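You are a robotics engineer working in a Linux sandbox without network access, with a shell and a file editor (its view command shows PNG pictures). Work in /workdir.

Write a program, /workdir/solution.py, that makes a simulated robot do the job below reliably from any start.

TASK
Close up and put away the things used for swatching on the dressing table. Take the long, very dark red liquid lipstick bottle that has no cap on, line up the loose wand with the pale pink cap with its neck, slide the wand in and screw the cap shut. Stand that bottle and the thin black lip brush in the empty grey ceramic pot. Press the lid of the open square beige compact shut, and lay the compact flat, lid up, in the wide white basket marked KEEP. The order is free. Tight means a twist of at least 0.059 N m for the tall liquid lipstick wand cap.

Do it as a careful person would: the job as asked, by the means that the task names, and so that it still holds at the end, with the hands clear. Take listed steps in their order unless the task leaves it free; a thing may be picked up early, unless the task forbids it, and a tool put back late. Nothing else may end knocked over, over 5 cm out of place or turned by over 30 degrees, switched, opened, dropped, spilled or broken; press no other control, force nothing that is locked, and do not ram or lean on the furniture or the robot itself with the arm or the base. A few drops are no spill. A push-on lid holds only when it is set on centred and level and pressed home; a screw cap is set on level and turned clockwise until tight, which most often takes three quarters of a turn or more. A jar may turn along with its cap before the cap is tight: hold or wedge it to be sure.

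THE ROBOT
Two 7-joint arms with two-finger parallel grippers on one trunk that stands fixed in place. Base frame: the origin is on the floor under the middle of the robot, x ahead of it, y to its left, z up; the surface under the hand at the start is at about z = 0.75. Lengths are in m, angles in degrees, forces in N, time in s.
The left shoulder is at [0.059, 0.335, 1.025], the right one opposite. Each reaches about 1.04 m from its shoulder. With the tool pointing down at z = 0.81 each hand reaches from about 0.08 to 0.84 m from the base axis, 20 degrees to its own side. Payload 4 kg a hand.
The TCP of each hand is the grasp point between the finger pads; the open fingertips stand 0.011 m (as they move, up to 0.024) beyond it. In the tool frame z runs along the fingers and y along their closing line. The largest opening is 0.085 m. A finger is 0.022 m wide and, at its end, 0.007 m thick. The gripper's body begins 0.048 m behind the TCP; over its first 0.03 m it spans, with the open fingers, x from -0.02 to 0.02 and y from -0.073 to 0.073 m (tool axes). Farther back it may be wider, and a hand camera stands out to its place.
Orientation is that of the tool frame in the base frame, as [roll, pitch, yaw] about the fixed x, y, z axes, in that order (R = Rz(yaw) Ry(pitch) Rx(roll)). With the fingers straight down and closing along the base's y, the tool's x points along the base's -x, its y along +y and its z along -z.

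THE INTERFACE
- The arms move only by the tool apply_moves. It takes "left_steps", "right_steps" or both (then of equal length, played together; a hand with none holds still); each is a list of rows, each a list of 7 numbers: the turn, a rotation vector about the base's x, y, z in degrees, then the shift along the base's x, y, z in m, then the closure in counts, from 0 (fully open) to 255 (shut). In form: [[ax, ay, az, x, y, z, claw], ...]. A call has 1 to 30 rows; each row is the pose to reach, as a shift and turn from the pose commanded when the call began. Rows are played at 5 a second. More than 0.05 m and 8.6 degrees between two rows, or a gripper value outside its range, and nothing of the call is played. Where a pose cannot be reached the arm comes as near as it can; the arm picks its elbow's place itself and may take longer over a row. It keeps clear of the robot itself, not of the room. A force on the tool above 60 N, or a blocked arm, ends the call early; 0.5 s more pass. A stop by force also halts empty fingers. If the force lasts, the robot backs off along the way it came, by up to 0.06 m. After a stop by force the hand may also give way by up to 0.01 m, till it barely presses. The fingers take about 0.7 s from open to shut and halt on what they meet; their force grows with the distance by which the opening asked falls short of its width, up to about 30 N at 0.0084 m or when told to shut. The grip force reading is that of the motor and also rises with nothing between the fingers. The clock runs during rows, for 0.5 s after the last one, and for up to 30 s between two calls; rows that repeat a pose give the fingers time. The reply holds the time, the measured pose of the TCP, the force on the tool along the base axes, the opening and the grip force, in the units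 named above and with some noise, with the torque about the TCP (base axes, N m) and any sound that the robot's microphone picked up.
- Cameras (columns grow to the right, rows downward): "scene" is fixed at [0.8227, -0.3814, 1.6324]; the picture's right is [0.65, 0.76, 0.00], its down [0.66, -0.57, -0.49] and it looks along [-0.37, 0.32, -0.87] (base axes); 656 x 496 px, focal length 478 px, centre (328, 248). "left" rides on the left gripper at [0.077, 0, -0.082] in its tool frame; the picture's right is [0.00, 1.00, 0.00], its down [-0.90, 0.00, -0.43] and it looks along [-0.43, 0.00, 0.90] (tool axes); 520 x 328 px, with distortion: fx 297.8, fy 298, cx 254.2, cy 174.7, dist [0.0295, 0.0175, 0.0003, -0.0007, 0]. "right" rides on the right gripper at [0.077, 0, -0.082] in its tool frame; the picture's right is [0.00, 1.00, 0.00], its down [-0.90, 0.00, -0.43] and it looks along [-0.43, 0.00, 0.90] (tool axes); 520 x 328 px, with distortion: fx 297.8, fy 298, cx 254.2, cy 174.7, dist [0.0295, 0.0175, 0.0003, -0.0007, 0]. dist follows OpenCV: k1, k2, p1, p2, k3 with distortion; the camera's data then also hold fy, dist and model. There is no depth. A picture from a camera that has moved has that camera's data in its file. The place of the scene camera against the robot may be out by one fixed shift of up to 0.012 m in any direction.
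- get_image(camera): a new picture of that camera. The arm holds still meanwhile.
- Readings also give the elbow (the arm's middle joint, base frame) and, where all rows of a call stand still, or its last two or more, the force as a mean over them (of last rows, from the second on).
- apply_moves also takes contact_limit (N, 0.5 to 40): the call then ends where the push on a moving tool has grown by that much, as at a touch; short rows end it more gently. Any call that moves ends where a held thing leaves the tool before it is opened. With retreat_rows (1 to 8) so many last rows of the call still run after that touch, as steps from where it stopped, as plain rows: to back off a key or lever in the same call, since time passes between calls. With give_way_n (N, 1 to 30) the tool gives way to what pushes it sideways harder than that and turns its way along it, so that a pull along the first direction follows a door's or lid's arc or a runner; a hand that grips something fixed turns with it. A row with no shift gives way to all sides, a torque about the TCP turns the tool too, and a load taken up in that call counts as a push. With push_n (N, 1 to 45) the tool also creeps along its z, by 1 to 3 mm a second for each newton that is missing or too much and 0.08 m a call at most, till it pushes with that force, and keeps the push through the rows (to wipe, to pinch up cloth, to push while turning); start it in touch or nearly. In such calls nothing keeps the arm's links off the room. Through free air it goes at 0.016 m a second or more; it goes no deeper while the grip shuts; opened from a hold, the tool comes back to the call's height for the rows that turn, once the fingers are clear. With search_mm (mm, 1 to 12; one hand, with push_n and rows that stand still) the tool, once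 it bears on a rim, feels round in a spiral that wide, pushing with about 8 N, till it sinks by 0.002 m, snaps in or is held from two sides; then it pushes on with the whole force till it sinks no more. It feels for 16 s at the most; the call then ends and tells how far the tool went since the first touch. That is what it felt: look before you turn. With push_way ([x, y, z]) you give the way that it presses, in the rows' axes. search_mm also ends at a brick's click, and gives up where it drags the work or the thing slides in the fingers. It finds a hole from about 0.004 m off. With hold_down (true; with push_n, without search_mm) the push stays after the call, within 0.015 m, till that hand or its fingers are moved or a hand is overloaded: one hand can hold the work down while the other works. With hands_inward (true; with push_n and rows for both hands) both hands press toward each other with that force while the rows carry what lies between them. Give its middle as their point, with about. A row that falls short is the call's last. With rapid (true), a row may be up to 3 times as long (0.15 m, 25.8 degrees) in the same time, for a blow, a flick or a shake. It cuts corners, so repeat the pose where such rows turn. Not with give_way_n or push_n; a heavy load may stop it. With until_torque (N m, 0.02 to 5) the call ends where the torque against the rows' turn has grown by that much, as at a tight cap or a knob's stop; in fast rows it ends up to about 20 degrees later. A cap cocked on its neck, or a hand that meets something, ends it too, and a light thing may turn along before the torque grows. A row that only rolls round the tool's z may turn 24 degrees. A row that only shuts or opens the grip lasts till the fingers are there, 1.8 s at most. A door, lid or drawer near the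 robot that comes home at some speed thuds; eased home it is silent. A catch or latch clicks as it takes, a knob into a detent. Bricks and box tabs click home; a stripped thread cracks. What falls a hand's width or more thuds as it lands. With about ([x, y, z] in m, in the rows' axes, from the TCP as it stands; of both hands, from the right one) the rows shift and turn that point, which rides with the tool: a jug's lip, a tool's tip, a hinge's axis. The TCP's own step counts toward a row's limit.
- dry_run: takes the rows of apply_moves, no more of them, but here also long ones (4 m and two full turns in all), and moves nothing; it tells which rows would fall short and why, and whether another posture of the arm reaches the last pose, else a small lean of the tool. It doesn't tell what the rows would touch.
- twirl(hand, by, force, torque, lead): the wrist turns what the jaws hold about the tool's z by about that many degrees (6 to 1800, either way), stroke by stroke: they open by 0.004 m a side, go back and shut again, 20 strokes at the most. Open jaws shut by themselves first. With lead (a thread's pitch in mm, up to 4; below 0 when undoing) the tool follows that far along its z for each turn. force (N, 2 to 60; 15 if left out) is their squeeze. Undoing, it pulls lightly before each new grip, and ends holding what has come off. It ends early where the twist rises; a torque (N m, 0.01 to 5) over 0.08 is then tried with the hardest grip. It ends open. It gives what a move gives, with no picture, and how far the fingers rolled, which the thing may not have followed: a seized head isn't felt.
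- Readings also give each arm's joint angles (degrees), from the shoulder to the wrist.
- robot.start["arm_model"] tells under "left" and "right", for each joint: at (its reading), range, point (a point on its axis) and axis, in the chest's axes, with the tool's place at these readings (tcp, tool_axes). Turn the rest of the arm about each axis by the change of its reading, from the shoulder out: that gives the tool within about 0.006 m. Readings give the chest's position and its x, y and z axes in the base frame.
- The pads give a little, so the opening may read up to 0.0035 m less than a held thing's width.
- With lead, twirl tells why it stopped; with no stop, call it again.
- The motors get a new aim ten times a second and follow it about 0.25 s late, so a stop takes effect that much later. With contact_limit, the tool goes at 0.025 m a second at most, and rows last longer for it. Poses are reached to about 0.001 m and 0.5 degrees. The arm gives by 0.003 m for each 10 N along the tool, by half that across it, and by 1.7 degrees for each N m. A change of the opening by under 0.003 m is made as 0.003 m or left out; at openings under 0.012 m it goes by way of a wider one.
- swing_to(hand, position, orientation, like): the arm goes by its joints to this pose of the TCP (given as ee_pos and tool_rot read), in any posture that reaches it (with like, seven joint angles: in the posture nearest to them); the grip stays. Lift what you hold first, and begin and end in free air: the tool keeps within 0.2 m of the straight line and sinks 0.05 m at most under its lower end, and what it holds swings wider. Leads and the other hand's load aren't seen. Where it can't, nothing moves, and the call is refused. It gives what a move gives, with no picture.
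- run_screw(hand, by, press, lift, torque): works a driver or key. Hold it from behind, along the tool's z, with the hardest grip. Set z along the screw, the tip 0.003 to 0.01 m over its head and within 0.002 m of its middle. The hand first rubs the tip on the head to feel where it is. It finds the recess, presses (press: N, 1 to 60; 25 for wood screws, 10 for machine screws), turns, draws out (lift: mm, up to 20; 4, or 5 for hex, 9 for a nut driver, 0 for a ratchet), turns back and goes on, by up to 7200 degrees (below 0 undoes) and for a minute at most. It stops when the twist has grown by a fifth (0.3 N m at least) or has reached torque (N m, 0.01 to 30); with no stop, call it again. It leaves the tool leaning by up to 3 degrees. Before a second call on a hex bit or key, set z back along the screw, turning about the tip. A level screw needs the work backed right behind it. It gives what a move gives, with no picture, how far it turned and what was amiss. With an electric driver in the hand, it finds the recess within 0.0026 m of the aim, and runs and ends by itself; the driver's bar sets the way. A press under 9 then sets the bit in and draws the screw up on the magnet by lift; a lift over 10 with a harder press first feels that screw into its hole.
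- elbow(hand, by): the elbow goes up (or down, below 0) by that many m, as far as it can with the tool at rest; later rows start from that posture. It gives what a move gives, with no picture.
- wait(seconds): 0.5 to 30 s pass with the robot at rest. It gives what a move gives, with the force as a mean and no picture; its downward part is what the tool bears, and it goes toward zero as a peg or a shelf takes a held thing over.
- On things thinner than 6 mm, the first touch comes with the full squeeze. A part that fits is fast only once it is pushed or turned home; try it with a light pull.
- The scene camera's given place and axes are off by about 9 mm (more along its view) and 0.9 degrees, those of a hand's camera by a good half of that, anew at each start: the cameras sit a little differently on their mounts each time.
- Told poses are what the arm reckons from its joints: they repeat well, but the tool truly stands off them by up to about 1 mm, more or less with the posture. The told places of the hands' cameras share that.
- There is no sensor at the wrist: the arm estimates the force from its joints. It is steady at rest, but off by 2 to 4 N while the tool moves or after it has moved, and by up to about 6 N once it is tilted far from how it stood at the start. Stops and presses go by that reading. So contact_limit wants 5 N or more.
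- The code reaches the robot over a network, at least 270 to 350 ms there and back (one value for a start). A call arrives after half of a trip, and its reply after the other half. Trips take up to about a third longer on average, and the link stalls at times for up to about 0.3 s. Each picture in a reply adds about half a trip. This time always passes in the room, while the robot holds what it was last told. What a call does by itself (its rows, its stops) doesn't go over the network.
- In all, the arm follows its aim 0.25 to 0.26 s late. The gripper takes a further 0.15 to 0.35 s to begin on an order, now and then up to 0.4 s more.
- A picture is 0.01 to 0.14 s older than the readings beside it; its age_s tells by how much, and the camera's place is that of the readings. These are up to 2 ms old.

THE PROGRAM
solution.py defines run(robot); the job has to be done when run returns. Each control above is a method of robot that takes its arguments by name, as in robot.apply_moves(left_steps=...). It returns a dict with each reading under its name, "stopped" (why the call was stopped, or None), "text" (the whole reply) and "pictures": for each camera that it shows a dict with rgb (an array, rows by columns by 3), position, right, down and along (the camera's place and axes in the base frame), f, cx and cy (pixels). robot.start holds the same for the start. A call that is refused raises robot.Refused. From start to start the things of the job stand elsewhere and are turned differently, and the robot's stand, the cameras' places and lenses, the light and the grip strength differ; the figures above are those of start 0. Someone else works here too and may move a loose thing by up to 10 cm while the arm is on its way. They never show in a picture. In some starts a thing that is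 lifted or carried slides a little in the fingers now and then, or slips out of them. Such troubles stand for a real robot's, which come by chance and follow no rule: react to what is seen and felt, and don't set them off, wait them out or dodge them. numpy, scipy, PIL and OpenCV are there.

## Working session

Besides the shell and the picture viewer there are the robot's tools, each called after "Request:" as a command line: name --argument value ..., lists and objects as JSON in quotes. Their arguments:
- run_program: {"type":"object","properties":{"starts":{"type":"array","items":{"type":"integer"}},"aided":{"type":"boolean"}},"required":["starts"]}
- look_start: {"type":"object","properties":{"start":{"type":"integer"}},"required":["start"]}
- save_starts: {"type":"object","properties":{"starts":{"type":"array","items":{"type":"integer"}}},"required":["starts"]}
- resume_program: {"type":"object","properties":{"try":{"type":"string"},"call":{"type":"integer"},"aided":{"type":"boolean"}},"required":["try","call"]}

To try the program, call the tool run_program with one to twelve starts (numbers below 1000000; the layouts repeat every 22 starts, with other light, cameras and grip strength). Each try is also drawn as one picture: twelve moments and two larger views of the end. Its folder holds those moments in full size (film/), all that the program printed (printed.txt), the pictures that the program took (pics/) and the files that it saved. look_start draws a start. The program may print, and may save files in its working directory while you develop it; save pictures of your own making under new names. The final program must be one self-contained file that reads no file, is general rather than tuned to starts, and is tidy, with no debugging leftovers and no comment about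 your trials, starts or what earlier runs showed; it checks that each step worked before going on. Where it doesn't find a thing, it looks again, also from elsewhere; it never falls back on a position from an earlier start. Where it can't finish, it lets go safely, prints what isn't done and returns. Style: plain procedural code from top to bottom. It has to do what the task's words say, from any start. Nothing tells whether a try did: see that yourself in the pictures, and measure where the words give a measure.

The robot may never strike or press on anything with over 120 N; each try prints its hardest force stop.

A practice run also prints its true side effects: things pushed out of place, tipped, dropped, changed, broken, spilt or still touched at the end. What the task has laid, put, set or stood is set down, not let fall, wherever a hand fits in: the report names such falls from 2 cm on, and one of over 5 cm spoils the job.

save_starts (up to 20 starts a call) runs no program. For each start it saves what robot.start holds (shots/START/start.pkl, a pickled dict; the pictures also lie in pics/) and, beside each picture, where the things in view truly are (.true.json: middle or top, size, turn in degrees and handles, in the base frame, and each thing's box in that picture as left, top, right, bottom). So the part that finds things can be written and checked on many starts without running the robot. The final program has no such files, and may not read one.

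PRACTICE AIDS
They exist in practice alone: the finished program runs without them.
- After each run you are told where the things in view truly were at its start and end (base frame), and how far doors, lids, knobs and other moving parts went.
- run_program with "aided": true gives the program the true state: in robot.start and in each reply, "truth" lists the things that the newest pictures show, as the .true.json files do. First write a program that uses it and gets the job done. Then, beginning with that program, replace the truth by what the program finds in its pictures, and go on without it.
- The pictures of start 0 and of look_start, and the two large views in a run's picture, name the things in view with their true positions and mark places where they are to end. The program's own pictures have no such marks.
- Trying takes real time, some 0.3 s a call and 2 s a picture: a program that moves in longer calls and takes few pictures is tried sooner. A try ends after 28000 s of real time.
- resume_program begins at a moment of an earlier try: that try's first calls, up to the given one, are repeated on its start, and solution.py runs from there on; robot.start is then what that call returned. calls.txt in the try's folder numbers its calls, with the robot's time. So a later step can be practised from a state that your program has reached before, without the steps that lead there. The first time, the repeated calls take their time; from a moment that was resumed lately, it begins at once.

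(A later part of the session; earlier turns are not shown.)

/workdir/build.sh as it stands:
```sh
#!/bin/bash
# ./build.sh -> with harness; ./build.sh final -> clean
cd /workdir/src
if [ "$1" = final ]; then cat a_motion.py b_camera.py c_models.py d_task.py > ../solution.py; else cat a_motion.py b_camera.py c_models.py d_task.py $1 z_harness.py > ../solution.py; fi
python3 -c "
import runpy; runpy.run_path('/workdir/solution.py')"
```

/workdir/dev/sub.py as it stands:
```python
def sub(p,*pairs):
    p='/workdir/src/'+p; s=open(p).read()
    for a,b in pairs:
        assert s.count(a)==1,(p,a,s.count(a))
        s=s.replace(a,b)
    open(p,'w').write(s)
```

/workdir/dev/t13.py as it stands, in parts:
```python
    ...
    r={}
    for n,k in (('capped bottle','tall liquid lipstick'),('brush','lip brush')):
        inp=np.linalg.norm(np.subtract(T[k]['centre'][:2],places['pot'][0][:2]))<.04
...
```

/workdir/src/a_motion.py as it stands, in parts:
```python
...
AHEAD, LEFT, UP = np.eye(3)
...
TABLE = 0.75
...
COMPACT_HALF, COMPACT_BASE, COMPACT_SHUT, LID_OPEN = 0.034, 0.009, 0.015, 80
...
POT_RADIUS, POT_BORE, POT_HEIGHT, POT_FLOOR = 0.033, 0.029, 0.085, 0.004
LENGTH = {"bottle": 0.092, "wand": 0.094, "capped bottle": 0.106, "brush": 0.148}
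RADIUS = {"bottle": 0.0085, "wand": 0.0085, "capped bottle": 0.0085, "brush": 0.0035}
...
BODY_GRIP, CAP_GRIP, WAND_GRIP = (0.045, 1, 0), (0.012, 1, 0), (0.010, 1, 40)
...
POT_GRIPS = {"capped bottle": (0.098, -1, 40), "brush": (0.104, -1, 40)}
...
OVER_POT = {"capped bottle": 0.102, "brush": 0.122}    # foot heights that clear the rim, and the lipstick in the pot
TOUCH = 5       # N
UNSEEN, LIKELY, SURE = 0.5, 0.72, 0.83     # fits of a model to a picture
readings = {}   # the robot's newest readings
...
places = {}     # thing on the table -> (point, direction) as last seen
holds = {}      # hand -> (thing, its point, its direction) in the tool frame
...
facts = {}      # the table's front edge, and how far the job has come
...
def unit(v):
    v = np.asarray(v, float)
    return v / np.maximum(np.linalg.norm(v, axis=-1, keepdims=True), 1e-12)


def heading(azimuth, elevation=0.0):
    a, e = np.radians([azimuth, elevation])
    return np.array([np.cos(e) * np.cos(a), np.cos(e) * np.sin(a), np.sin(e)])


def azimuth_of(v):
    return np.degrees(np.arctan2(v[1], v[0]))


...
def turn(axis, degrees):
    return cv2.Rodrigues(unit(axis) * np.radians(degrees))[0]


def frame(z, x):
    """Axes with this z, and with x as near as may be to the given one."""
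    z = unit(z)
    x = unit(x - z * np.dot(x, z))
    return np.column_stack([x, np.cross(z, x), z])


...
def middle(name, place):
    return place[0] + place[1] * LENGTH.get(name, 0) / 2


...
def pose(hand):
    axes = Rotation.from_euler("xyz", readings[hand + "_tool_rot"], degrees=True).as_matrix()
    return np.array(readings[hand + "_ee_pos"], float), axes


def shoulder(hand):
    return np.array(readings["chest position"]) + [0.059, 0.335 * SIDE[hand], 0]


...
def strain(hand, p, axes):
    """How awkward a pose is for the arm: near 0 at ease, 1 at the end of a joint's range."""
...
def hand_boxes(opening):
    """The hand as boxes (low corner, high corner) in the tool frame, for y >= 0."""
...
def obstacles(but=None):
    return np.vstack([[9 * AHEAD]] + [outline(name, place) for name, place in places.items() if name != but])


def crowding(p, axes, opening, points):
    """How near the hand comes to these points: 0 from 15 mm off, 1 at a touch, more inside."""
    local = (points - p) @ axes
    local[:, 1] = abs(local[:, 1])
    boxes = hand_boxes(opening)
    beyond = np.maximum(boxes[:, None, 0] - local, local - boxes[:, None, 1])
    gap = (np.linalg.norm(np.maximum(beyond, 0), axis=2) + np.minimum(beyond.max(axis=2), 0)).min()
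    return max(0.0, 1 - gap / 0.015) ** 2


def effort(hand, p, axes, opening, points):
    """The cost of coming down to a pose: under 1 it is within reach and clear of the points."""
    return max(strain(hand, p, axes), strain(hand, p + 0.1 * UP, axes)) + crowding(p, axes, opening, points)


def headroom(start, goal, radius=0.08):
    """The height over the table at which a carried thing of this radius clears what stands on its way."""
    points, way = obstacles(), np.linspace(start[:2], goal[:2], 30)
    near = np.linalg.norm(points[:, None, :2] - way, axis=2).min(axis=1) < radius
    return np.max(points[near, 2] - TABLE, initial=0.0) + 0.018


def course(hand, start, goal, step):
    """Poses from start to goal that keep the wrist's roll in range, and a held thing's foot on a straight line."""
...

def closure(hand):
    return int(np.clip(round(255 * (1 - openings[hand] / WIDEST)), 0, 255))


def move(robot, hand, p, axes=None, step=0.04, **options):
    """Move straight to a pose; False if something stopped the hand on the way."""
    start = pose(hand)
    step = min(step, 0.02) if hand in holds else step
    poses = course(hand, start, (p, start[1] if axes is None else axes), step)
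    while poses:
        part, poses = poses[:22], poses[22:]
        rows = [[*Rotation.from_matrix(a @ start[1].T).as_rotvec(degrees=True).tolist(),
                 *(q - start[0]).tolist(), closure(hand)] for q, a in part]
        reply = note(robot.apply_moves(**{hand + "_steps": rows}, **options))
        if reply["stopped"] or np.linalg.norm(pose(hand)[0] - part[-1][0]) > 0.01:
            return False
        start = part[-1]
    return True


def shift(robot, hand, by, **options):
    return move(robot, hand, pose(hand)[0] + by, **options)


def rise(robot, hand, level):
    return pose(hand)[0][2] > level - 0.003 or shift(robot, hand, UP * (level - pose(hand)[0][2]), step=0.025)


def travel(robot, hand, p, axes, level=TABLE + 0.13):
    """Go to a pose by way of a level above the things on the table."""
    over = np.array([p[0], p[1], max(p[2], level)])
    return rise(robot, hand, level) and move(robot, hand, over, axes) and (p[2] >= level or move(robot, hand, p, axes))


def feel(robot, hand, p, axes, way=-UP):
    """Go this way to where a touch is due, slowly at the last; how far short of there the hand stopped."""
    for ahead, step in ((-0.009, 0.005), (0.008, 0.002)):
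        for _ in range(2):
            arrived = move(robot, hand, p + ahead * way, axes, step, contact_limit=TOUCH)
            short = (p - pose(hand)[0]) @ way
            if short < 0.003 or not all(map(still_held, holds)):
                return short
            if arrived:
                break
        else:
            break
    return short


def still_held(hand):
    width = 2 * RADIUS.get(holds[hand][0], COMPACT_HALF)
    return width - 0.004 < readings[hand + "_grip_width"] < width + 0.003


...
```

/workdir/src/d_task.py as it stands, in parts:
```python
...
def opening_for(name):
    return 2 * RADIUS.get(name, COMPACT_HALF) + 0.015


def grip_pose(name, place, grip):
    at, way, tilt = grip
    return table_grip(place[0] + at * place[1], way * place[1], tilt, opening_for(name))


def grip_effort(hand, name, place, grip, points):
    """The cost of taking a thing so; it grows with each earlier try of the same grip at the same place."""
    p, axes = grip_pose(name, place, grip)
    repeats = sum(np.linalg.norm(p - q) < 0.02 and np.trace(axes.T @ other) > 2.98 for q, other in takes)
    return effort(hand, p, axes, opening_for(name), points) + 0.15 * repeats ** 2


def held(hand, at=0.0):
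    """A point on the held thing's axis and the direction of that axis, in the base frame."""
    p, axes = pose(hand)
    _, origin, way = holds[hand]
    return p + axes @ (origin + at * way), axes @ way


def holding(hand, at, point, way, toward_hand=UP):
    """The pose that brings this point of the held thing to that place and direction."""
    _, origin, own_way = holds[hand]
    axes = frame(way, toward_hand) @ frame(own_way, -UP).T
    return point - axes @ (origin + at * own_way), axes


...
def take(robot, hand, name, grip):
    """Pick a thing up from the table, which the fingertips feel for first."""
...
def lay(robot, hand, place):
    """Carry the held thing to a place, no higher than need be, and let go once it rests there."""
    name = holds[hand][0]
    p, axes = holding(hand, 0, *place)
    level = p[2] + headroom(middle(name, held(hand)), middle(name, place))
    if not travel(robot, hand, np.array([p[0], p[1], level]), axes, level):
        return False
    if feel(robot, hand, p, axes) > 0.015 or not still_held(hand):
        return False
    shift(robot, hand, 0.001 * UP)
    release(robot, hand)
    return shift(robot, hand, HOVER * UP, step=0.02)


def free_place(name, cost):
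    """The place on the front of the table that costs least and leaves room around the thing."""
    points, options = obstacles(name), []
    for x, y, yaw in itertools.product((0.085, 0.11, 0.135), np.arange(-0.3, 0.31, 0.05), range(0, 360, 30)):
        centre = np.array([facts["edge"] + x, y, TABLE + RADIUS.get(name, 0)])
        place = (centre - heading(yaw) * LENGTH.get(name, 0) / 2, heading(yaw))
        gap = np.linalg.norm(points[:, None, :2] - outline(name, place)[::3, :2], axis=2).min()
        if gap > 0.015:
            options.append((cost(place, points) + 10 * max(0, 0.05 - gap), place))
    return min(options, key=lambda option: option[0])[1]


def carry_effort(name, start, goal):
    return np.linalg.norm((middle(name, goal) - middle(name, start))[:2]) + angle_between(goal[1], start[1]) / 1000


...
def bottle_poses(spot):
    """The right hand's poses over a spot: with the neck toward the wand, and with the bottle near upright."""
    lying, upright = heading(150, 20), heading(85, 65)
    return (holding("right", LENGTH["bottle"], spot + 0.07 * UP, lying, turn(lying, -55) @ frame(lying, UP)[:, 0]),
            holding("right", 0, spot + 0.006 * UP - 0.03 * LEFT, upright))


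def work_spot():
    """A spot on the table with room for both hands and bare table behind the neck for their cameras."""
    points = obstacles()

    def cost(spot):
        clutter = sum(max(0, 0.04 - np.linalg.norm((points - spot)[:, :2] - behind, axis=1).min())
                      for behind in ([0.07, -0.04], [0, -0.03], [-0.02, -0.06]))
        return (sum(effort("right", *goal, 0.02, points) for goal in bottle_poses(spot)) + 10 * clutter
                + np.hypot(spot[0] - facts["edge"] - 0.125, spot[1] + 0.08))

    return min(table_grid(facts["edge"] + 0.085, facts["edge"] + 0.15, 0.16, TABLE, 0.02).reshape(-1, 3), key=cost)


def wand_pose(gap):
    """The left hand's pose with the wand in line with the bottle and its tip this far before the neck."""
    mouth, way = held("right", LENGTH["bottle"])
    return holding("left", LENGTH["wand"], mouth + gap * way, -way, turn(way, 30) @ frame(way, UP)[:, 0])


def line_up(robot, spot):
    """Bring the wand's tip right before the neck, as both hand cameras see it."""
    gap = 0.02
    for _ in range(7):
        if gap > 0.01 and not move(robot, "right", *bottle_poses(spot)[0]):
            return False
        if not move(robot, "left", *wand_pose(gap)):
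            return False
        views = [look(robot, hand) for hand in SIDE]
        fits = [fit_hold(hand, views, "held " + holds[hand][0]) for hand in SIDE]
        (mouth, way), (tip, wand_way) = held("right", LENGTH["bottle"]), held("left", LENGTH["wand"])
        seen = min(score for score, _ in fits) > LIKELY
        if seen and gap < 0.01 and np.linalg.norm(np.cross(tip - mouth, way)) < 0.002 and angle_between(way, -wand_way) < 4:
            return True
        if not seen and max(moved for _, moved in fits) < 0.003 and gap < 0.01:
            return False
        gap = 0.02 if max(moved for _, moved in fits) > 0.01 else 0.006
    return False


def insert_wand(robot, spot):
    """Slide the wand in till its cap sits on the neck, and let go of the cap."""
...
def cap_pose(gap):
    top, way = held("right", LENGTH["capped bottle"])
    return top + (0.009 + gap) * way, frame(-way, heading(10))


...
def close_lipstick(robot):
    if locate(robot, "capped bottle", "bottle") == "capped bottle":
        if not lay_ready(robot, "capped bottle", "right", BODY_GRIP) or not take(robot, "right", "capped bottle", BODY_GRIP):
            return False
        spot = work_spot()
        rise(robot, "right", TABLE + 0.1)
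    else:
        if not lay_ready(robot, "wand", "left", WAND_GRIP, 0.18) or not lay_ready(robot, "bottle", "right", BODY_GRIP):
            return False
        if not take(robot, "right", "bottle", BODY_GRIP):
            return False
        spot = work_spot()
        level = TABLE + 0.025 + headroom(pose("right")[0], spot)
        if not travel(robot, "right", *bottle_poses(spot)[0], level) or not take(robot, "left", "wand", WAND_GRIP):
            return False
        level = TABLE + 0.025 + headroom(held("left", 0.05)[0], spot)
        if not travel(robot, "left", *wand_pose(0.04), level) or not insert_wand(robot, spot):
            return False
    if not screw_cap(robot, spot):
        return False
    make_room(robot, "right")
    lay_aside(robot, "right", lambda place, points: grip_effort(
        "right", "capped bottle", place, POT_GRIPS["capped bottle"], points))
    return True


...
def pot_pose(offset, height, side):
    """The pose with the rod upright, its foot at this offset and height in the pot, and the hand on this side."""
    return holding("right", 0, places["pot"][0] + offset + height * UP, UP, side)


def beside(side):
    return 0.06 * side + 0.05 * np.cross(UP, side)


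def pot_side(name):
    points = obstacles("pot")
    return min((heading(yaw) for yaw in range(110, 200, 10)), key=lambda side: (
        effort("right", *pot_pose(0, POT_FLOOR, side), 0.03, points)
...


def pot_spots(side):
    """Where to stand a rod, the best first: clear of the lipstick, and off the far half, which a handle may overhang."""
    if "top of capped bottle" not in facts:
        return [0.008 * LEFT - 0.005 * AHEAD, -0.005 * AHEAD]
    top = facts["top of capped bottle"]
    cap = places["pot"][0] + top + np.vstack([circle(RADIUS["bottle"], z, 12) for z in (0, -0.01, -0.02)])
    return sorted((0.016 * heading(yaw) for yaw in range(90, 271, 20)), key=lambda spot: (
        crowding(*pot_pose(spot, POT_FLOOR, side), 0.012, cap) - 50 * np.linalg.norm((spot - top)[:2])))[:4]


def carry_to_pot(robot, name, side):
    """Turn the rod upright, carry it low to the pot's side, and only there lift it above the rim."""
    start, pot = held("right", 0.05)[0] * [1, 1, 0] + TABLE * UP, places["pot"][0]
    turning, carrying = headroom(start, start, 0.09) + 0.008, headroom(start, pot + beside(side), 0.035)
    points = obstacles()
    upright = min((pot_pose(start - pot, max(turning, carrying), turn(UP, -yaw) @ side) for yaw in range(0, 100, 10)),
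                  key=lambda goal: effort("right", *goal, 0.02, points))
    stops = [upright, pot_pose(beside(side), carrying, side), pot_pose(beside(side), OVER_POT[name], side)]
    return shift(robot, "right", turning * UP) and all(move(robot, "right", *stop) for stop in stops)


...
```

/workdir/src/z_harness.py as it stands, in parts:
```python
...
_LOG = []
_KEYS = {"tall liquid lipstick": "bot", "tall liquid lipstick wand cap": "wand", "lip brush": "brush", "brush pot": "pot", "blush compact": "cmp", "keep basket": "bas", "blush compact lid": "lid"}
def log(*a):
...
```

```bash
cd /workdir/dev; cp -r ../src ../src_019; python3 - <<'E'
from sub import sub
sub('a_motion.py',
('''def crowding(p, axes, opening, points):
    """How near the hand comes to these points: 0 from 15 mm off, 1 at a touch, more inside."""
    local = (points - p) @ axes
    local[:, 1] = abs(local[:, 1])
    boxes = hand_boxes(opening)
    beyond = np.maximum(boxes[:, None, 0] - local, local - boxes[:, None, 1])
    gap = (np.linalg.norm(np.maximum(beyond, 0), axis=2) + np.minimum(beyond.max(axis=2), 0)).min()
    return max(0.0, 1 - gap / 0.015) ** 2
''','''def clearance(points, boxes):
    """The least distance of these points from boxes that are mirrored in y; below 0 inside them."""
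    points = np.column_stack([points[:, 0], abs(points[:, 1]), points[:, 2]])
    beyond = np.maximum(boxes[:, None, 0] - points, points - boxes[:, None, 1])
    return (np.linalg.norm(np.maximum(beyond, 0), axis=2) + np.minimum(beyond.max(axis=2), 0)).min()


def crowding(p, axes, opening, points):
    """How near the hand comes to these points: 0 with room to spare, 1 at a touch, more inside."""
    return max(0.0, 1 - clearance((points - p) @ axes, hand_boxes(opening)) / ROOM) ** 2
'''),
('''def headroom(start, goal, radius=0.08):
    """The height over the table at which a carried thing of this radius clears what stands on its way."""
    points, way = obstacles(), np.linspace(start[:2], goal[:2], 30)
    near = np.linalg.norm(points[:, None, :2] - way, axis=2).min(axis=1) < radius
    return np.max(points[near, 2] - TABLE, initial=0.0) + 0.018


''',''),
('''def closure(hand):''','''def headroom(hand, *stops):
    """How far a way through these poses has to be raised for the hand and its load to clear what is on the table."""
    name, origin, way = holds[hand]
    half, radius = RADIUS.get(name, COMPACT_HALF), RADIUS.get(name, 0)
    load = np.array([[[-half, 0, -radius], [LENGTH.get(name, 0) + half, half, radius]]])
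    poses, points = [each for leg in zip(stops, stops[1:]) for each in course(hand, *leg, ROOM)], obstacles()
    for lift in np.arange(ROOM, 0.12, 0.006):
        local = np.vstack([(points - p - lift * UP) @ axes for p, axes in poses])
        if min(clearance(local, hand_boxes(2 * half)),
               clearance((local - origin) @ frame(np.cross(way, LEFT), way), load)) > ROOM:
            break
    return lift


def closure(hand):'''),
('''def feel(robot, hand, p, axes, way=-UP):''','''def carry(robot, hand, p, axes):
    """Bring the held thing above a pose at which it would touch the table: low, and round things if there is room."""
    start, goal = pose(hand), (p, axes)
    poses = course(hand, start, goal, ROOM)
    midway, midway_axes = poses[len(poses) // 2]
    bends = np.linspace(0, np.clip(midway[0] - facts["edge"] - 0.08, 0, 0.06), 4)
    lift, bend = min((headroom(hand, start, (midway - bend * AHEAD, midway_axes), goal), bend) for bend in bends)
    return (rise(robot, hand, min(p[2], TABLE + 0.025) + lift)
            and move(robot, hand, midway - bend * AHEAD + lift * UP, midway_axes) and move(robot, hand, p + lift * UP, axes))


def feel(robot, hand, p, axes, way=-UP):'''),
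('step = min(step, 0.02) if hand in holds','step = min(step, 0.015) if hand in holds'),
('''TOUCH = 5 ''','''ROOM = 0.015    # kept between the hand or its load and other things
TOUCH = 5 '''))
sub('d_task.py',
('''    """Carry the held thing to a place, no higher than need be, and let go once it rests there."""
    name = holds[hand][0]
    p, axes = holding(hand, 0, *place)
    level = p[2] + headroom(middle(name, held(hand)), middle(name, place))
    if not travel(robot, hand, np.array([p[0], p[1], level]), axes, level):
        return False
    if feel(robot, hand, p, axes) > 0.015 or not still_held(hand):
''','''    """Carry the held thing to a place, and let go once it rests there."""
    p, axes = holding(hand, 0, *place)
    if not carry(robot, hand, p, axes) or feel(robot, hand, p, axes) > 0.015 or not still_held(hand):
'''),
('''    """The place on the front of the table that costs least and leaves room around the thing."""
''','''    """The place on the table that costs least, with room around the thing and well away from the edge."""
'''),
('itertools.product((0.085, 0.11, 0.135), np','itertools.product(np.arange(0.085, 0.19, 0.025), np'),
('''        if gap > 0.015:
            options.append((cost(place, points) + 10 * max(0, 0.05 - gap), place))''','''        if gap > ROOM:
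            options.append((cost(place, points) + 10 * max(0, 0.05 - gap) - 4 * x, place))'''),
('''np.hypot(spot[0] - facts["edge"] - 0.125, spot[1] + 0.08))''','''abs(spot[1] + 0.08) - 3 * spot[0])'''),
('facts["edge"] + 0.085, facts["edge"] + 0.15, 0.16','facts["edge"] + 0.085, facts["edge"] + 0.21, 0.18'),
('''    """A spot on the table with room for both hands and bare table behind the neck for their cameras."""''',
'''    """A spot well in from the table's edge, with room for both hands and bare table behind the neck for their cameras."""'''),
('''        level = TABLE + 0.025 + headroom(pose("right")[0], spot)
        if not travel(robot, "right", *bottle_poses(spot)[0], level) or not take(robot, "left", "wand", WAND_GRIP):
            return False
        level = TABLE + 0.025 + headroom(held("left", 0.05)[0], spot)
        if not travel(robot, "left", *wand_pose(0.04), level) or not insert_wand(robot, spot):
''','''        if not present(robot, "right", *bottle_poses(spot)[0]) or not take(robot, "left", "wand", WAND_GRIP):
            return False
        if not present(robot, "left", *wand_pose(0.03)) or not insert_wand(robot, spot):
'''),
('''def line_up(robot, spot):''','''def present(robot, hand, p, axes):
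    """Carry a rod low over the table till it is under this pose, and raise it only there."""
    name, origin, way = holds[hand]
    lowest = min((p + axes @ (origin + at * way))[2] for at in (0, LENGTH[name])) - RADIUS[name]
    return carry(robot, hand, p - (lowest - TABLE) * UP, axes) and move(robot, hand, p, axes)


def line_up(robot, spot):'''),
('[0.008 * LEFT - 0.005 * AHEAD, -0.005 * AHEAD]','[0.006 * LEFT - 0.004 * AHEAD, -0.005 * AHEAD]'),
('''    start, pot = held("right", 0.05)[0] * [1, 1, 0] + TABLE * UP, places["pot"][0]
    turning, carrying = headroom(start, start, 0.09) + 0.008, headroom(start, pot + beside(side), 0.035)
    points = obstacles()
    upright = min((pot_pose(start - pot, max(turning, carrying), turn(UP, -yaw) @ side) for yaw in range(0, 100, 10)),
                  key=lambda goal: effort("right", *goal, 0.02, points))
    stops = [upright, pot_pose(beside(side), carrying, side), pot_pose(beside(side), OVER_POT[name], side)]
    return shift(robot, "right", turning * UP) and all(move(robot, "right", *stop) for stop in stops)
''','''    here, points = (held("right", 0.05)[0] - places["pot"][0]) * [1, 1, 0], obstacles()
    p, axes = min((pot_pose(here, 0, turn(UP, -yaw) @ side) for yaw in range(0, 100, 10)),
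                  key=lambda upright: effort("right", *upright, 0.02, points))
    lift = headroom("right", pose("right"), (p, axes), pot_pose(beside(side), 0, side)) + 0.008
    stops = [(p + lift * UP, axes), *(pot_pose(beside(side), height, side) for height in (lift, OVER_POT[name]))]
    return shift(robot, "right", lift * UP) and all(move(robot, "right", *stop) for stop in stops)
'''))
E
cd ..; ./build.sh; ls dev; cat > dev/plan.py <<'E'
# kinematic mock: runs the lipstick and pot plans for every layout, prints spots and lifts
import json,glob,numpy as np,sys,time
src=''.join(open(f'/workdir/src/{f}.py').read() for f in('a_motion','b_camera','c_models','d_task')); exec(src)
def setpose(h,p,a): readings[h+'_ee_pos']=p; readings[h+'_tool_rot']=Rotation.from_matrix(a).as_euler('xyz',degrees=True)
worst=[0]
def move(robot,hand,p,axes=None,step=.04,**k):
    axes=pose(hand)[1] if axes is None else axes
    worst[0]=max([worst[0]]+[strain(hand,*q) for q in course(hand,pose(hand),(p,axes),.02)]); setpose(hand,p,axes); return True
_h=headroom; L=[]
def headroom(*a): L.append(_h(*a)); return L[-1]
def grab(h,n,g):
    p,a=grip_pose(n,places[n],g); setpose(h,p,a); pt,w=places.pop(n); holds[h]=(n,(pt-p)@a*[1,0,1],unit(w@a*[1,0,1]))
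def rep(tag):
    s=f'{tag} L{min(L)*1000:.0f}b{np.argmin(L)} s{worst[0]:.2f}'; L.clear(); worst[0]=0; return s
def stage(h,n,g,ly=-1):
    st=held(h); f=lambda pl,pts:(effort(h,*holding(h,0,*pl),opening_for(n),pts)+grip_effort(h,n,pl,g,pts)+20*max(0,ly-middle(n,pl)[1])+carry_effort(n,st,pl))
    pl=free_place(n,f); carry(0,h,*holding(h,0,*pl)); del holds[h]; places[n]=pl; m=middle(n,pl)
    return rep(f'{n[:3]}({m[0]-facts["edge"]:.3f},{m[1]:.2f},{azimuth_of(pl[1]):.0f})')
for s in map(int,sys.argv[1:]) if sys.argv[1:] else range(22):
    T={}
    for f in glob.glob(f'/workdir/shots/{s}/pics/*.true.json')+glob.glob(f'/workdir/shots/{s+22}/pics/*.true.json'):
        d=json.load(open(f))
        for t in (d if isinstance(d,list) else d.get('things',d)):
            if 'centre' in t: T[t['name']]=t
    try:
        b=np.array(T['tall liquid lipstick']['centre']); o=(b-[.434,.1,0])*[1,1,0]; places.clear(); holds.clear(); facts['edge']=.357+o[0]; readings['chest position']=[0,0,1.025]
        places['basket']=(np.array(T['keep basket']['centre'])*[1,1,0]+TABLE*UP,heading(T['keep basket']['yaw'])); places['pot']=(np.array(T['brush pot']['centre'])*[1,1,0]+TABLE*UP,AHEAD)
    except KeyError as e: print(s,e); continue
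    places['bottle']=(o+[.39,.1,.7585],AHEAD); places['wand']=(o+[.44,.24,.7585],AHEAD); places['brush']=(o+[.477,-.23,.7535],-AHEAD)
    t=time.time(); out=[]
    grab('left','wand',CAP_GRIP); out.append(stage('left','wand',WAND_GRIP,.18))
    grab('right','bottle',BODY_GRIP); sp=work_spot(); present(0,'right',*bottle_poses(sp)[0]); out.append(rep(f'spot({sp[0]-facts["edge"]:.3f},{sp[1]:.2f})'))
    grab('left','wand',WAND_GRIP); present(0,'left',*wand_pose(.03)); out.append(rep('W')); del holds['left']; holds['right']=('capped bottle',*holds['right'][1:])
    move(0,'right',*bottle_poses(sp)[1]); move(0,'left',*cap_pose(0)); out.append(stage('right','capped bottle',POT_GRIPS['capped bottle']))
    n='capped bottle'; grab('right',n,POT_GRIPS[n]); carry_to_pot(0,n,pot_side(n)); out.append(rep('P')); del holds['right']
    n='brush'; g=min(((.078,w,0) for w in(1,-1)),key=lambda g:grip_effort('right',n,places[n],g,obstacles(n))); grab('right',n,g); out.append(stage('right',n,POT_GRIPS[n]))
    grab('right',n,POT_GRIPS[n]); carry_to_pot(0,n,pot_side(n)); out.append(rep('P'))
    print(s,' | '.join(out).replace('0.','.'),f'{time.time()-t:.0f}s')
E
python3 dev/plan.py
```

```text
base.py
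common.py
e1.py
e2.py
e3.py
e4.py
e5.py
e6.py
k1.py
k2.py
k3.py
k4.py
kin.py
lg.sh
m.png
m0.png
m1.png
m2.png
m3.png
mont.py
mounts.pkl
pick.py
show.py
sub.py
sum.py
t1.py
t10.py
t11.py
t12.py
t13.py
t2.py
t3.py
t4.py
t5.py
t6.py
t7.py
t8.py
t9.py
tab.py
v1.py
vis.py
0 wan(.185,.30,-60) L15b0 s.00 | spot(.205,-.08) L15b0 s.02 | W L15b0 s.00 | cap(.185,-.10,150) L15b0 s.02 | P L15b0 s.05 | bru(.185,-.20,150) L15b0 s.00 | P L15b0 s.05 3s
1 wan(.185,.30,-60) L15b0 s.00 | spot(.205,-.08) L69b0 s.02 | W L75b0 s.03 | cap(.185,-.10,150) L15b0 s.01 | P L15b0 s.06 | bru(.185,-.20,150) L15b0 s.04 | P L15b0 s.12 3s
2 wan(.185,.30,30) L15b0 s.00 | spot(.205,-.08) L15b0 s.03 | W L15b0 s.00 | cap(.185,-.10,150) L15b0 s.04 | P L15b0 s.05 | bru(.185,-.15,180) L15b0 s.00 | P L15b0 s.05 3s
3 wan(.185,.25,30) L15b0 s.00 | spot(.185,-.18) L21b3 s.05 | W L15b3 s.01 | cap(.185,-.25,120) L15b0 s.03 | P L15b0 s.07 | bru(.185,-.25,150) L15b0 s.01 | P L15b0 s.07 3s
4 wan(.185,.30,30) L15b0 s.00 | spot(.205,-.08) L63b3 s.09 | W L87b0 s.00 | cap(.185,-.10,150) L15b1 s.04 | P L15b0 s.04 | bru(.185,-.15,180) L15b0 s.00 | P L15b0 s.04 3s
5 wan(.185,.20,30) L15b0 s.00 | spot(.205,-.12) L75b3 s.03 | W L93b0 s.00 | cap(.185,-.20,150) L15b1 s.08 | P L15b0 s.08 | bru(.185,-.30,150) L15b0 s.00 | P L15b0 s.07 3s
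6 wan(.185,.25,30) L15b0 s.00 | spot(.205,-.12) L81b0 s.03 | W L87b0 s.00 | cap(.185,-.25,150) L15b0 s.08 | P L15b0 s.06 | bru(.185,-.25,150) L15b0 s.00 | P L15b0 s.06 2s
7 wan(.185,.30,30) L15b0 s.00 | spot(.205,-.14) L15b1 s.04 | W L15b0 s.00 | cap(.185,-.15,150) L15b0 s.13 | P L15b0 s.08 | bru(.185,-.25,150) L15b0 s.00 | P L15b0 s.07 3s
8 wan(.185,.30,-60) L15b0 s.01 | spot(.205,-.08) L15b2 s.02 | W L75b0 s.03 | cap(.185,-.10,150) L15b0 s.01 | P L15b0 s.07 | bru(.185,-.20,150) L15b0 s.02 | P L15b0 s.12 3s
9 wan(.185,.30,-60) L15b0 s.00 | spot(.205,-.16) L15b0 s.05 | W L15b0 s.05 | cap(.185,-.20,120) L15b0 s.03 | P L15b0 s.09 | bru(.185,-.20,150) L15b0 s.04 | P L15b0 s.12 3s
10 wan(.185,.30,-60) L15b0 s.00 | spot(.205,-.08) L63b3 s.02 | W L75b0 s.00 | cap(.185,-.10,150) L15b0 s.02 | P L15b0 s.04 | bru(.185,-.20,150) L15b0 s.00 | P L15b0 s.03 3s
11 wan(.185,.30,-60) L15b0 s.00 | spot(.185,-.08) L45b2 s.02 | W L15b0 s.07 | cap(.185,-.15,150) L15b0 s.02 | P L15b0 s.06 | bru(.185,-.15,150) L15b0 s.04 | P L15b0 s.06 3s
12 wan(.185,.30,-60) L15b0 s.01 | spot(.205,-.08) L63b2 s.02 | W L75b0 s.03 | cap(.185,-.10,150) L15b0 s.01 | P L15b0 s.09 | bru(.185,-.20,150) L15b0 s.02 | P L15b0 s.12 3s
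13 wan(.185,.25,30) L15b0 s.00 | spot(.125,-.10) L21b0 s.02 | W L15b0 s.01 | cap(.160,-.15,150) L15b0 s.02 | P L15b0 s.10 | bru(.160,-.30,120) L15b0 s.01 | P L15b0 s.11 3s
14 wan(.185,.25,30) L15b0 s.00 | spot(.205,-.10) L15b0 s.03 | W L15b0 s.01 | cap(.185,-.15,150) L15b0 s.03 | P L15b0 s.09 | bru(.185,-.25,150) L15b0 s.01 | P L15b0 s.08 3s
15 wan(.185,.30,-60) L15b0 s.00 | spot(.205,-.08) L27b0 s.02 | W L15b0 s.00 | cap(.185,-.10,150) L15b0 s.02 | P L15b0 s.07 | bru(.185,-.25,150) L15b0 s.00 | P L15b0 s.07 3s
16 wan(.185,.20,-90) L15b0 s.00 | spot(.205,-.10) L21b1 s.03 | W L15b0 s.00 | cap(.185,-.15,150) L15b0 s.02 | P L15b0 s.07 | bru(.185,-.30,-120) L15b0 s.08 | P L15b0 s.07 3s
17 wan(.185,.20,30) L15b0 s.00 | spot(.145,-.10) L27b0 s.03 | W L93b0 s.00 | cap(.160,-.15,150) L15b0 s.02 | P L15b0 s.06 | bru(.185,-.30,150) L15b0 s.01 | P L15b0 s.13 3s
18 wan(.185,.30,30) L15b0 s.00 | spot(.205,-.08) L15b0 s.06 | W L15b0 s.00 | cap(.185,-.10,150) L15b0 s.04 | P L15b0 s.07 | bru(.185,-.15,180) L15b0 s.00 | P L15b0 s.07 3s
19 'keep basket'
20 wan(.185,.25,30) L15b0 s.00 | spot(.125,-.02) L15b0 s.01 | W L15b0 s.03 | cap(.135,-.05,150) L15b0 s.01 | P L15b0 s.04 | bru(.185,-.30,150) L15b0 s.00 | P L15b0 s.13 3s
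21 wan(.185,.25,30) L15b0 s.00 | spot(.205,-.10) L45b3 s.03 | W L93b0 s.00 | cap(.185,-.15,150) L15b0 s.06 | P L15b0 s.05 | bru(.185,-.15,180) L15b0 s.00 | P L15b0 s.05 3s
```

```bash
cd /workdir/dev; python3 - <<'E'
from sub import sub
sub('a_motion.py',
('''    start, goal = pose(hand), (p, axes)
    poses = course(hand, start, goal, ROOM)
    midway, midway_axes = poses[len(poses) // 2]
    bends = np.linspace(0, np.clip(midway[0] - facts["edge"] - 0.08, 0, 0.06), 4)
    lift, bend = min((headroom(hand, start, (midway - bend * AHEAD, midway_axes), goal), bend) for bend in bends)
    return (rise(robot, hand, min(p[2], TABLE + 0.025) + lift)
            and move(robot, hand, midway - bend * AHEAD + lift * UP, midway_axes) and move(robot, hand, p + lift * UP, axes))
''','''    poses = course(hand, pose(hand), (p, axes), ROOM)
    vias = [poses[len(poses) // 4], poses[len(poses) * 3 // 4]]
    routes = [[(p, axes)]] + [[(np.minimum(q, [facts["edge"] + lane, 9, 9]), a) for q, a in vias] + [(p, axes)]
                              for lane in (0.15, 0.12, 0.095, 0.075)]
    lift, route = min(((headroom(hand, pose(hand), *route), route) for route in routes), key=lambda option: option[0])
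    return rise(robot, hand, min(p[2], TABLE + 0.025) + lift) and all(move(robot, hand, q + lift * UP, a) for q, a in route)
'''))
sub('d_task.py',
('- 4 * x, place))','+ 4 * abs(x - 0.15), place))'),
('np.arange(0.085, 0.19, 0.025)','(0.085, 0.11, 0.135, 0.16)'),
('abs(spot[1] + 0.08) - 3 * spot[0])','abs(spot[1] + 0.1) + 3 * abs(spot[0] - facts["edge"] - 0.185))'),
('facts["edge"] + 0.21, 0.18','facts["edge"] + 0.19, 0.18'))
E
python3 plan.py
```

```text
0 wan(.160,.25,-60) L15b0 s.00 | spot(.185,-.10) L15b0 s.03 | W L15b0 s.01 | cap(.160,-.10,150) L15b0 s.02 | P L15b0 s.05 | bru(.160,-.20,150) L15b0 s.00 | P L15b0 s.05 2s
1 wan(.160,.30,-60) L15b0 s.00 | spot(.185,-.10) L15b4 s.33 | W L75b0 s.08 | cap(.160,-.10,150) L15b0 s.02 | P L15b0 s.06 | bru(.160,-.20,150) L15b0 s.04 | P L15b0 s.23 2s
2 wan(.160,.25,30) L15b0 s.00 | spot(.185,-.10) L15b0 s.03 | W L15b0 s.00 | cap(.160,-.10,150) L15b0 s.02 | P L15b0 s.05 | bru(.135,-.20,150) L15b0 s.00 | P L15b0 s.05 2s
3 wan(.135,.20,30) L15b0 s.00 | spot(.185,-.18) L15b2 s.05 | W L15b0 s.01 | cap(.160,-.20,150) L21b0 s.04 | P L15b0 s.07 | bru(.160,-.20,150) L15b0 s.01 | P L15b0 s.07 2s
4 wan(.160,.30,30) L15b0 s.00 | spot(.185,-.10) L15b2 s.06 | W L15b4 s.02 | cap(.160,-.10,150) L15b0 s.02 | P L15b0 s.04 | bru(.135,-.20,150) L15b0 s.00 | P L15b0 s.04 2s
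5 wan(.135,.20,30) L15b0 s.00 | spot(.185,-.12) L39b4 s.03 | W L93b0 s.00 | cap(.135,-.15,150) L15b2 s.04 | P L15b0 s.08 | bru(.160,-.25,150) L15b0 s.00 | P L15b0 s.07 2s
6 wan(.135,.20,30) L15b0 s.00 | spot(.185,-.12) L51b4 s.03 | W L87b0 s.00 | cap(.160,-.20,150) L15b1 s.04 | P L15b0 s.06 | bru(.160,-.25,150) L15b0 s.00 | P L15b0 s.06 2s
7 wan(.160,.25,30) L15b0 s.00 | spot(.185,-.14) L15b0 s.04 | W L15b0 s.00 | cap(.160,-.15,150) L15b0 s.06 | P L15b0 s.08 | bru(.135,-.20,150) L15b0 s.00 | P L15b0 s.07 2s
8 wan(.160,.30,-60) L15b0 s.01 | spot(.185,-.10) L15b2 s.04 | W L69b4 s.53 | cap(.160,-.10,150) L15b0 s.02 | P L15b0 s.07 | bru(.135,-.15,150) L15b0 s.02 | P L15b0 s.22 2s
9 wan(.135,.25,-90) L15b0 s.00 | spot(.185,-.14) L15b0 s.04 | W L15b0 s.01 | cap(.160,-.15,150) L15b0 s.02 | P L15b0 s.12 | bru(.160,-.20,150) L15b0 s.04 | P L15b0 s.23 2s
10 wan(.160,.30,-60) L15b0 s.00 | spot(.185,-.10) L15b3 s.03 | W L75b0 s.01 | cap(.160,-.10,150) L15b0 s.02 | P L15b0 s.04 | bru(.160,-.20,150) L15b0 s.00 | P L15b0 s.05 2s
11 wan(.160,.20,30) L15b0 s.00 | spot(.185,-.08) L45b1 s.02 | W L15b0 s.03 | cap(.160,-.10,150) L15b0 s.01 | P L15b0 s.06 | bru(.160,-.15,150) L15b0 s.04 | P L15b0 s.06 2s
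12 wan(.160,.30,-60) L15b0 s.01 | spot(.185,-.10) L15b3 s.13 | W L75b0 s.08 | cap(.160,-.10,150) L15b0 s.02 | P L15b0 s.09 | bru(.135,-.15,150) L15b0 s.02 | P L15b0 s.22 2s
13 wan(.160,.20,30) L15b0 s.00 | spot(.125,-.10) L21b0 s.02 | W L15b0 s.01 | cap(.160,-.15,150) L15b0 s.02 | P L15b0 s.10 | bru(.135,-.25,-120) L15b0 s.01 | P L15b0 s.12 2s
14 wan(.160,.20,30) L15b0 s.00 | spot(.185,-.10) L15b0 s.03 | W L15b0 s.01 | cap(.160,-.10,150) L15b0 s.02 | P L15b0 s.09 | bru(.160,-.20,150) L15b0 s.01 | P L15b0 s.08 2s
15 wan(.160,.25,-60) L15b0 s.00 | spot(.185,-.10) L15b0 s.03 | W L15b0 s.01 | cap(.160,-.10,150) L15b0 s.02 | P L15b0 s.07 | bru(.160,-.20,150) L15b0 s.00 | P L15b0 s.07 2s
16 wan(.160,.20,30) L15b0 s.00 | spot(.185,-.10) L15b0 s.02 | W L15b0 s.03 | cap(.160,-.10,150) L15b0 s.02 | P L15b0 s.04 | bru(.160,-.30,-120) L15b0 s.08 | P L15b0 s.18 2s
17 wan(.160,.20,30) L15b0 s.00 | spot(.145,-.10) L27b0 s.03 | W L87b4 s.01 | cap(.135,-.10,150) L15b0 s.02 | P L15b0 s.06 | bru(.135,-.30,-120) L15b0 s.01 | P L15b0 s.07 2s
18 wan(.160,.30,30) L15b0 s.00 | spot(.185,-.10) L15b0 s.06 | W L15b0 s.02 | cap(.160,-.10,150) L15b0 s.02 | P L15b0 s.07 | bru(.135,-.20,150) L15b0 s.00 | P L15b0 s.07 2s
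19 'keep basket'
20 wan(.160,.30,-60) L15b0 s.00 | spot(.125,-.02) L15b0 s.01 | W L15b0 s.07 | cap(.135,-.05,150) L15b0 s.01 | P L15b0 s.04 | bru(.160,-.25,150) L15b0 s.00 | P L15b0 s.10 2s
21 wan(.160,.25,30) L15b0 s.00 | spot(.185,-.10) L15b2 s.03 | W L87b4 s.00 | cap(.160,-.15,150) L15b0 s.03 | P L15b0 s.05 | bru(.135,-.20,150) L15b0 s.00 | P L15b0 s.05 2s
```

```bash
cd /workdir/dev; python3 - <<'E'
from sub import sub
sub('a_motion.py',
('''    poses = course(hand, pose(hand), (p, axes), ROOM)
    vias = [poses[len(poses) // 4], poses[len(poses) * 3 // 4]]
    routes = [[(p, axes)]] + [[(np.minimum(q, [facts["edge"] + lane, 9, 9]), a) for q, a in vias] + [(p, axes)]
                              for lane in (0.15, 0.12, 0.095, 0.075)]
    lift, route = min(((headroom(hand, pose(hand), *route), route) for route in routes), key=lambda option: option[0])
''','''    start, goal = pose(hand), (p, axes)
    routes = [[goal]] + [[(np.r_[min(q[0], facts["edge"] + lane), q[1:]], a) for q, a in (start, goal)] + [goal]
                         for lane in (0.14, 0.115, 0.095, 0.08, 0.065)]
    lift, route = min(((headroom(hand, start, *route), route) for route in routes), key=lambda option: option[0])
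'''))
E
python3 plan.py | cut -d'|' -f1-4
```

```text
0 wan(.160,.25,-60) L15b0 s.00 | spot(.185,-.10) L15b0 s.03 | W L15b0 s.01 | cap(.160,-.10,150) L15b0 s.02 
1 wan(.160,.30,-60) L15b0 s.00 | spot(.185,-.10) L15b5 s.86 | W L75b0 s.08 | cap(.160,-.10,150) L15b0 s.02 
2 wan(.160,.25,30) L15b0 s.00 | spot(.185,-.10) L15b0 s.03 | W L15b0 s.00 | cap(.160,-.10,150) L15b0 s.02 
3 wan(.135,.20,30) L15b0 s.00 | spot(.185,-.18) L21b1 s.05 | W L15b0 s.01 | cap(.160,-.20,150) L21b0 s.04 
4 wan(.160,.30,30) L15b0 s.00 | spot(.185,-.10) L15b1 s.06 | W L15b4 s.10 | cap(.160,-.10,150) L15b0 s.02 
5 wan(.135,.20,30) L15b0 s.00 | spot(.185,-.12) L21b3 s.03 | W L87b5 s.01 | cap(.135,-.15,150) L15b1 s.04 
6 wan(.135,.20,30) L15b0 s.00 | spot(.185,-.12) L39b2 s.03 | W L75b5 s.01 | cap(.160,-.20,150) L15b1 s.04 
7 wan(.160,.25,30) L15b0 s.00 | spot(.185,-.14) L15b0 s.04 | W L15b0 s.00 | cap(.160,-.15,150) L15b0 s.06 
8 wan(.160,.30,-60) L15b0 s.01 | spot(.185,-.10) L15b1 s.06 | W L15b4 s.64 | cap(.160,-.10,150) L15b0 s.02 
9 wan(.135,.25,-90) L15b0 s.00 | spot(.185,-.14) L15b0 s.04 | W L15b0 s.01 | cap(.160,-.15,150) L15b0 s.02 
10 wan(.160,.30,-60) L15b0 s.00 | spot(.185,-.10) L15b3 s.03 | W L15b5 s.17 | cap(.160,-.10,150) L15b0 s.02 
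11 wan(.160,.20,30) L15b0 s.00 | spot(.185,-.08) L45b1 s.06 | W L15b0 s.03 | cap(.160,-.10,150) L15b0 s.01 
12 wan(.160,.30,-60) L15b0 s.01 | spot(.185,-.10) L15b3 s.31 | W L15b5 s1.06 | cap(.160,-.10,150) L15b0 s.02 
13 wan(.160,.20,30) L15b0 s.00 | spot(.125,-.10) L21b0 s.02 | W L15b0 s.01 | cap(.160,-.15,150) L15b0 s.02 
14 wan(.160,.20,30) L15b0 s.00 | spot(.185,-.10) L15b0 s.03 | W L15b0 s.01 | cap(.160,-.10,150) L15b0 s.02 
15 wan(.160,.25,-60) L15b0 s.00 | spot(.185,-.10) L15b0 s.03 | W L15b0 s.01 | cap(.160,-.10,150) L15b0 s.02 
16 wan(.160,.20,30) L15b0 s.00 | spot(.185,-.10) L15b0 s.02 | W L15b0 s.03 | cap(.160,-.10,150) L15b0 s.02 
17 wan(.160,.20,30) L15b0 s.00 | spot(.145,-.10) L27b0 s.03 | W L15b4 s.02 | cap(.135,-.10,150) L15b0 s.02 
18 wan(.160,.30,30) L15b0 s.00 | spot(.185,-.10) L15b0 s.06 | W L15b0 s.02 | cap(.160,-.10,150) L15b0 s.02 
19 'keep basket'
20 wan(.160,.30,-60) L15b0 s.00 | spot(.125,-.02) L15b0 s.01 | W L15b0 s.07 | cap(.135,-.05,150) L15b0 s.01 
21 wan(.160,.25,30) L15b0 s.00 | spot(.185,-.10) L15b1 s.03 | W L15b5 s.04 | cap(.160,-.15,150) L15b0 s.03 
```

```bash
cd /workdir/dev; python3 - <<'E'
from sub import sub
sub('a_motion.py',
('''                         for lane in (0.14, 0.115, 0.095, 0.08, 0.065)]
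    lift, route = min(((headroom(hand, start, *route), route) for route in routes), key=lambda option: option[0])
''','''                         for lane in (0.14, 0.115, 0.095, 0.08, 0.065)]
    route = min(routes, key=lambda stops: headroom(hand, start, *stops) + 0.2 * max(strain(hand, *stop) for stop in stops))
    lift = headroom(hand, start, *route)
'''))
E
python3 plan.py | cut -d'|' -f2-3 | tr '\n' ';'; cd ..; ./build.sh
```

```text
 spot(.185,-.10) L15b0 s.03 | W L15b0 s.01 ; spot(.185,-.10) L15b5 s.02 | W L75b0 s.08 ; spot(.185,-.10) L15b0 s.03 | W L15b0 s.00 ; spot(.185,-.18) L21b1 s.05 | W L15b0 s.01 ; spot(.185,-.10) L15b1 s.06 | W L15b4 s.10 ; spot(.185,-.12) L21b3 s.03 | W L87b5 s.01 ; spot(.185,-.12) L39b2 s.03 | W L75b5 s.01 ; spot(.185,-.14) L15b0 s.04 | W L15b0 s.00 ; spot(.185,-.10) L15b1 s.06 | W L15b4 s.64 ; spot(.185,-.14) L15b0 s.04 | W L15b0 s.01 ; spot(.185,-.10) L15b3 s.03 | W L15b5 s.17 ; spot(.185,-.08) L45b1 s.06 | W L15b0 s.03 ; spot(.185,-.10) L15b3 s.31 | W L15b5 s1.06 ; spot(.125,-.10) L21b0 s.02 | W L15b0 s.01 ; spot(.185,-.10) L15b0 s.03 | W L15b0 s.01 ; spot(.185,-.10) L15b0 s.03 | W L15b0 s.01 ; spot(.185,-.10) L15b0 s.02 | W L15b0 s.03 ; spot(.145,-.10) L27b0 s.03 | W L15b4 s.02 ; spot(.185,-.10) L15b0 s.06 | W L15b0 s.02 ;19 'keep basket'; spot(.125,-.02) L15b0 s.01 | W L15b0 s.07 ; spot(.185,-.10) L15b1 s.03 | W L15b5 s.04 ;
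```

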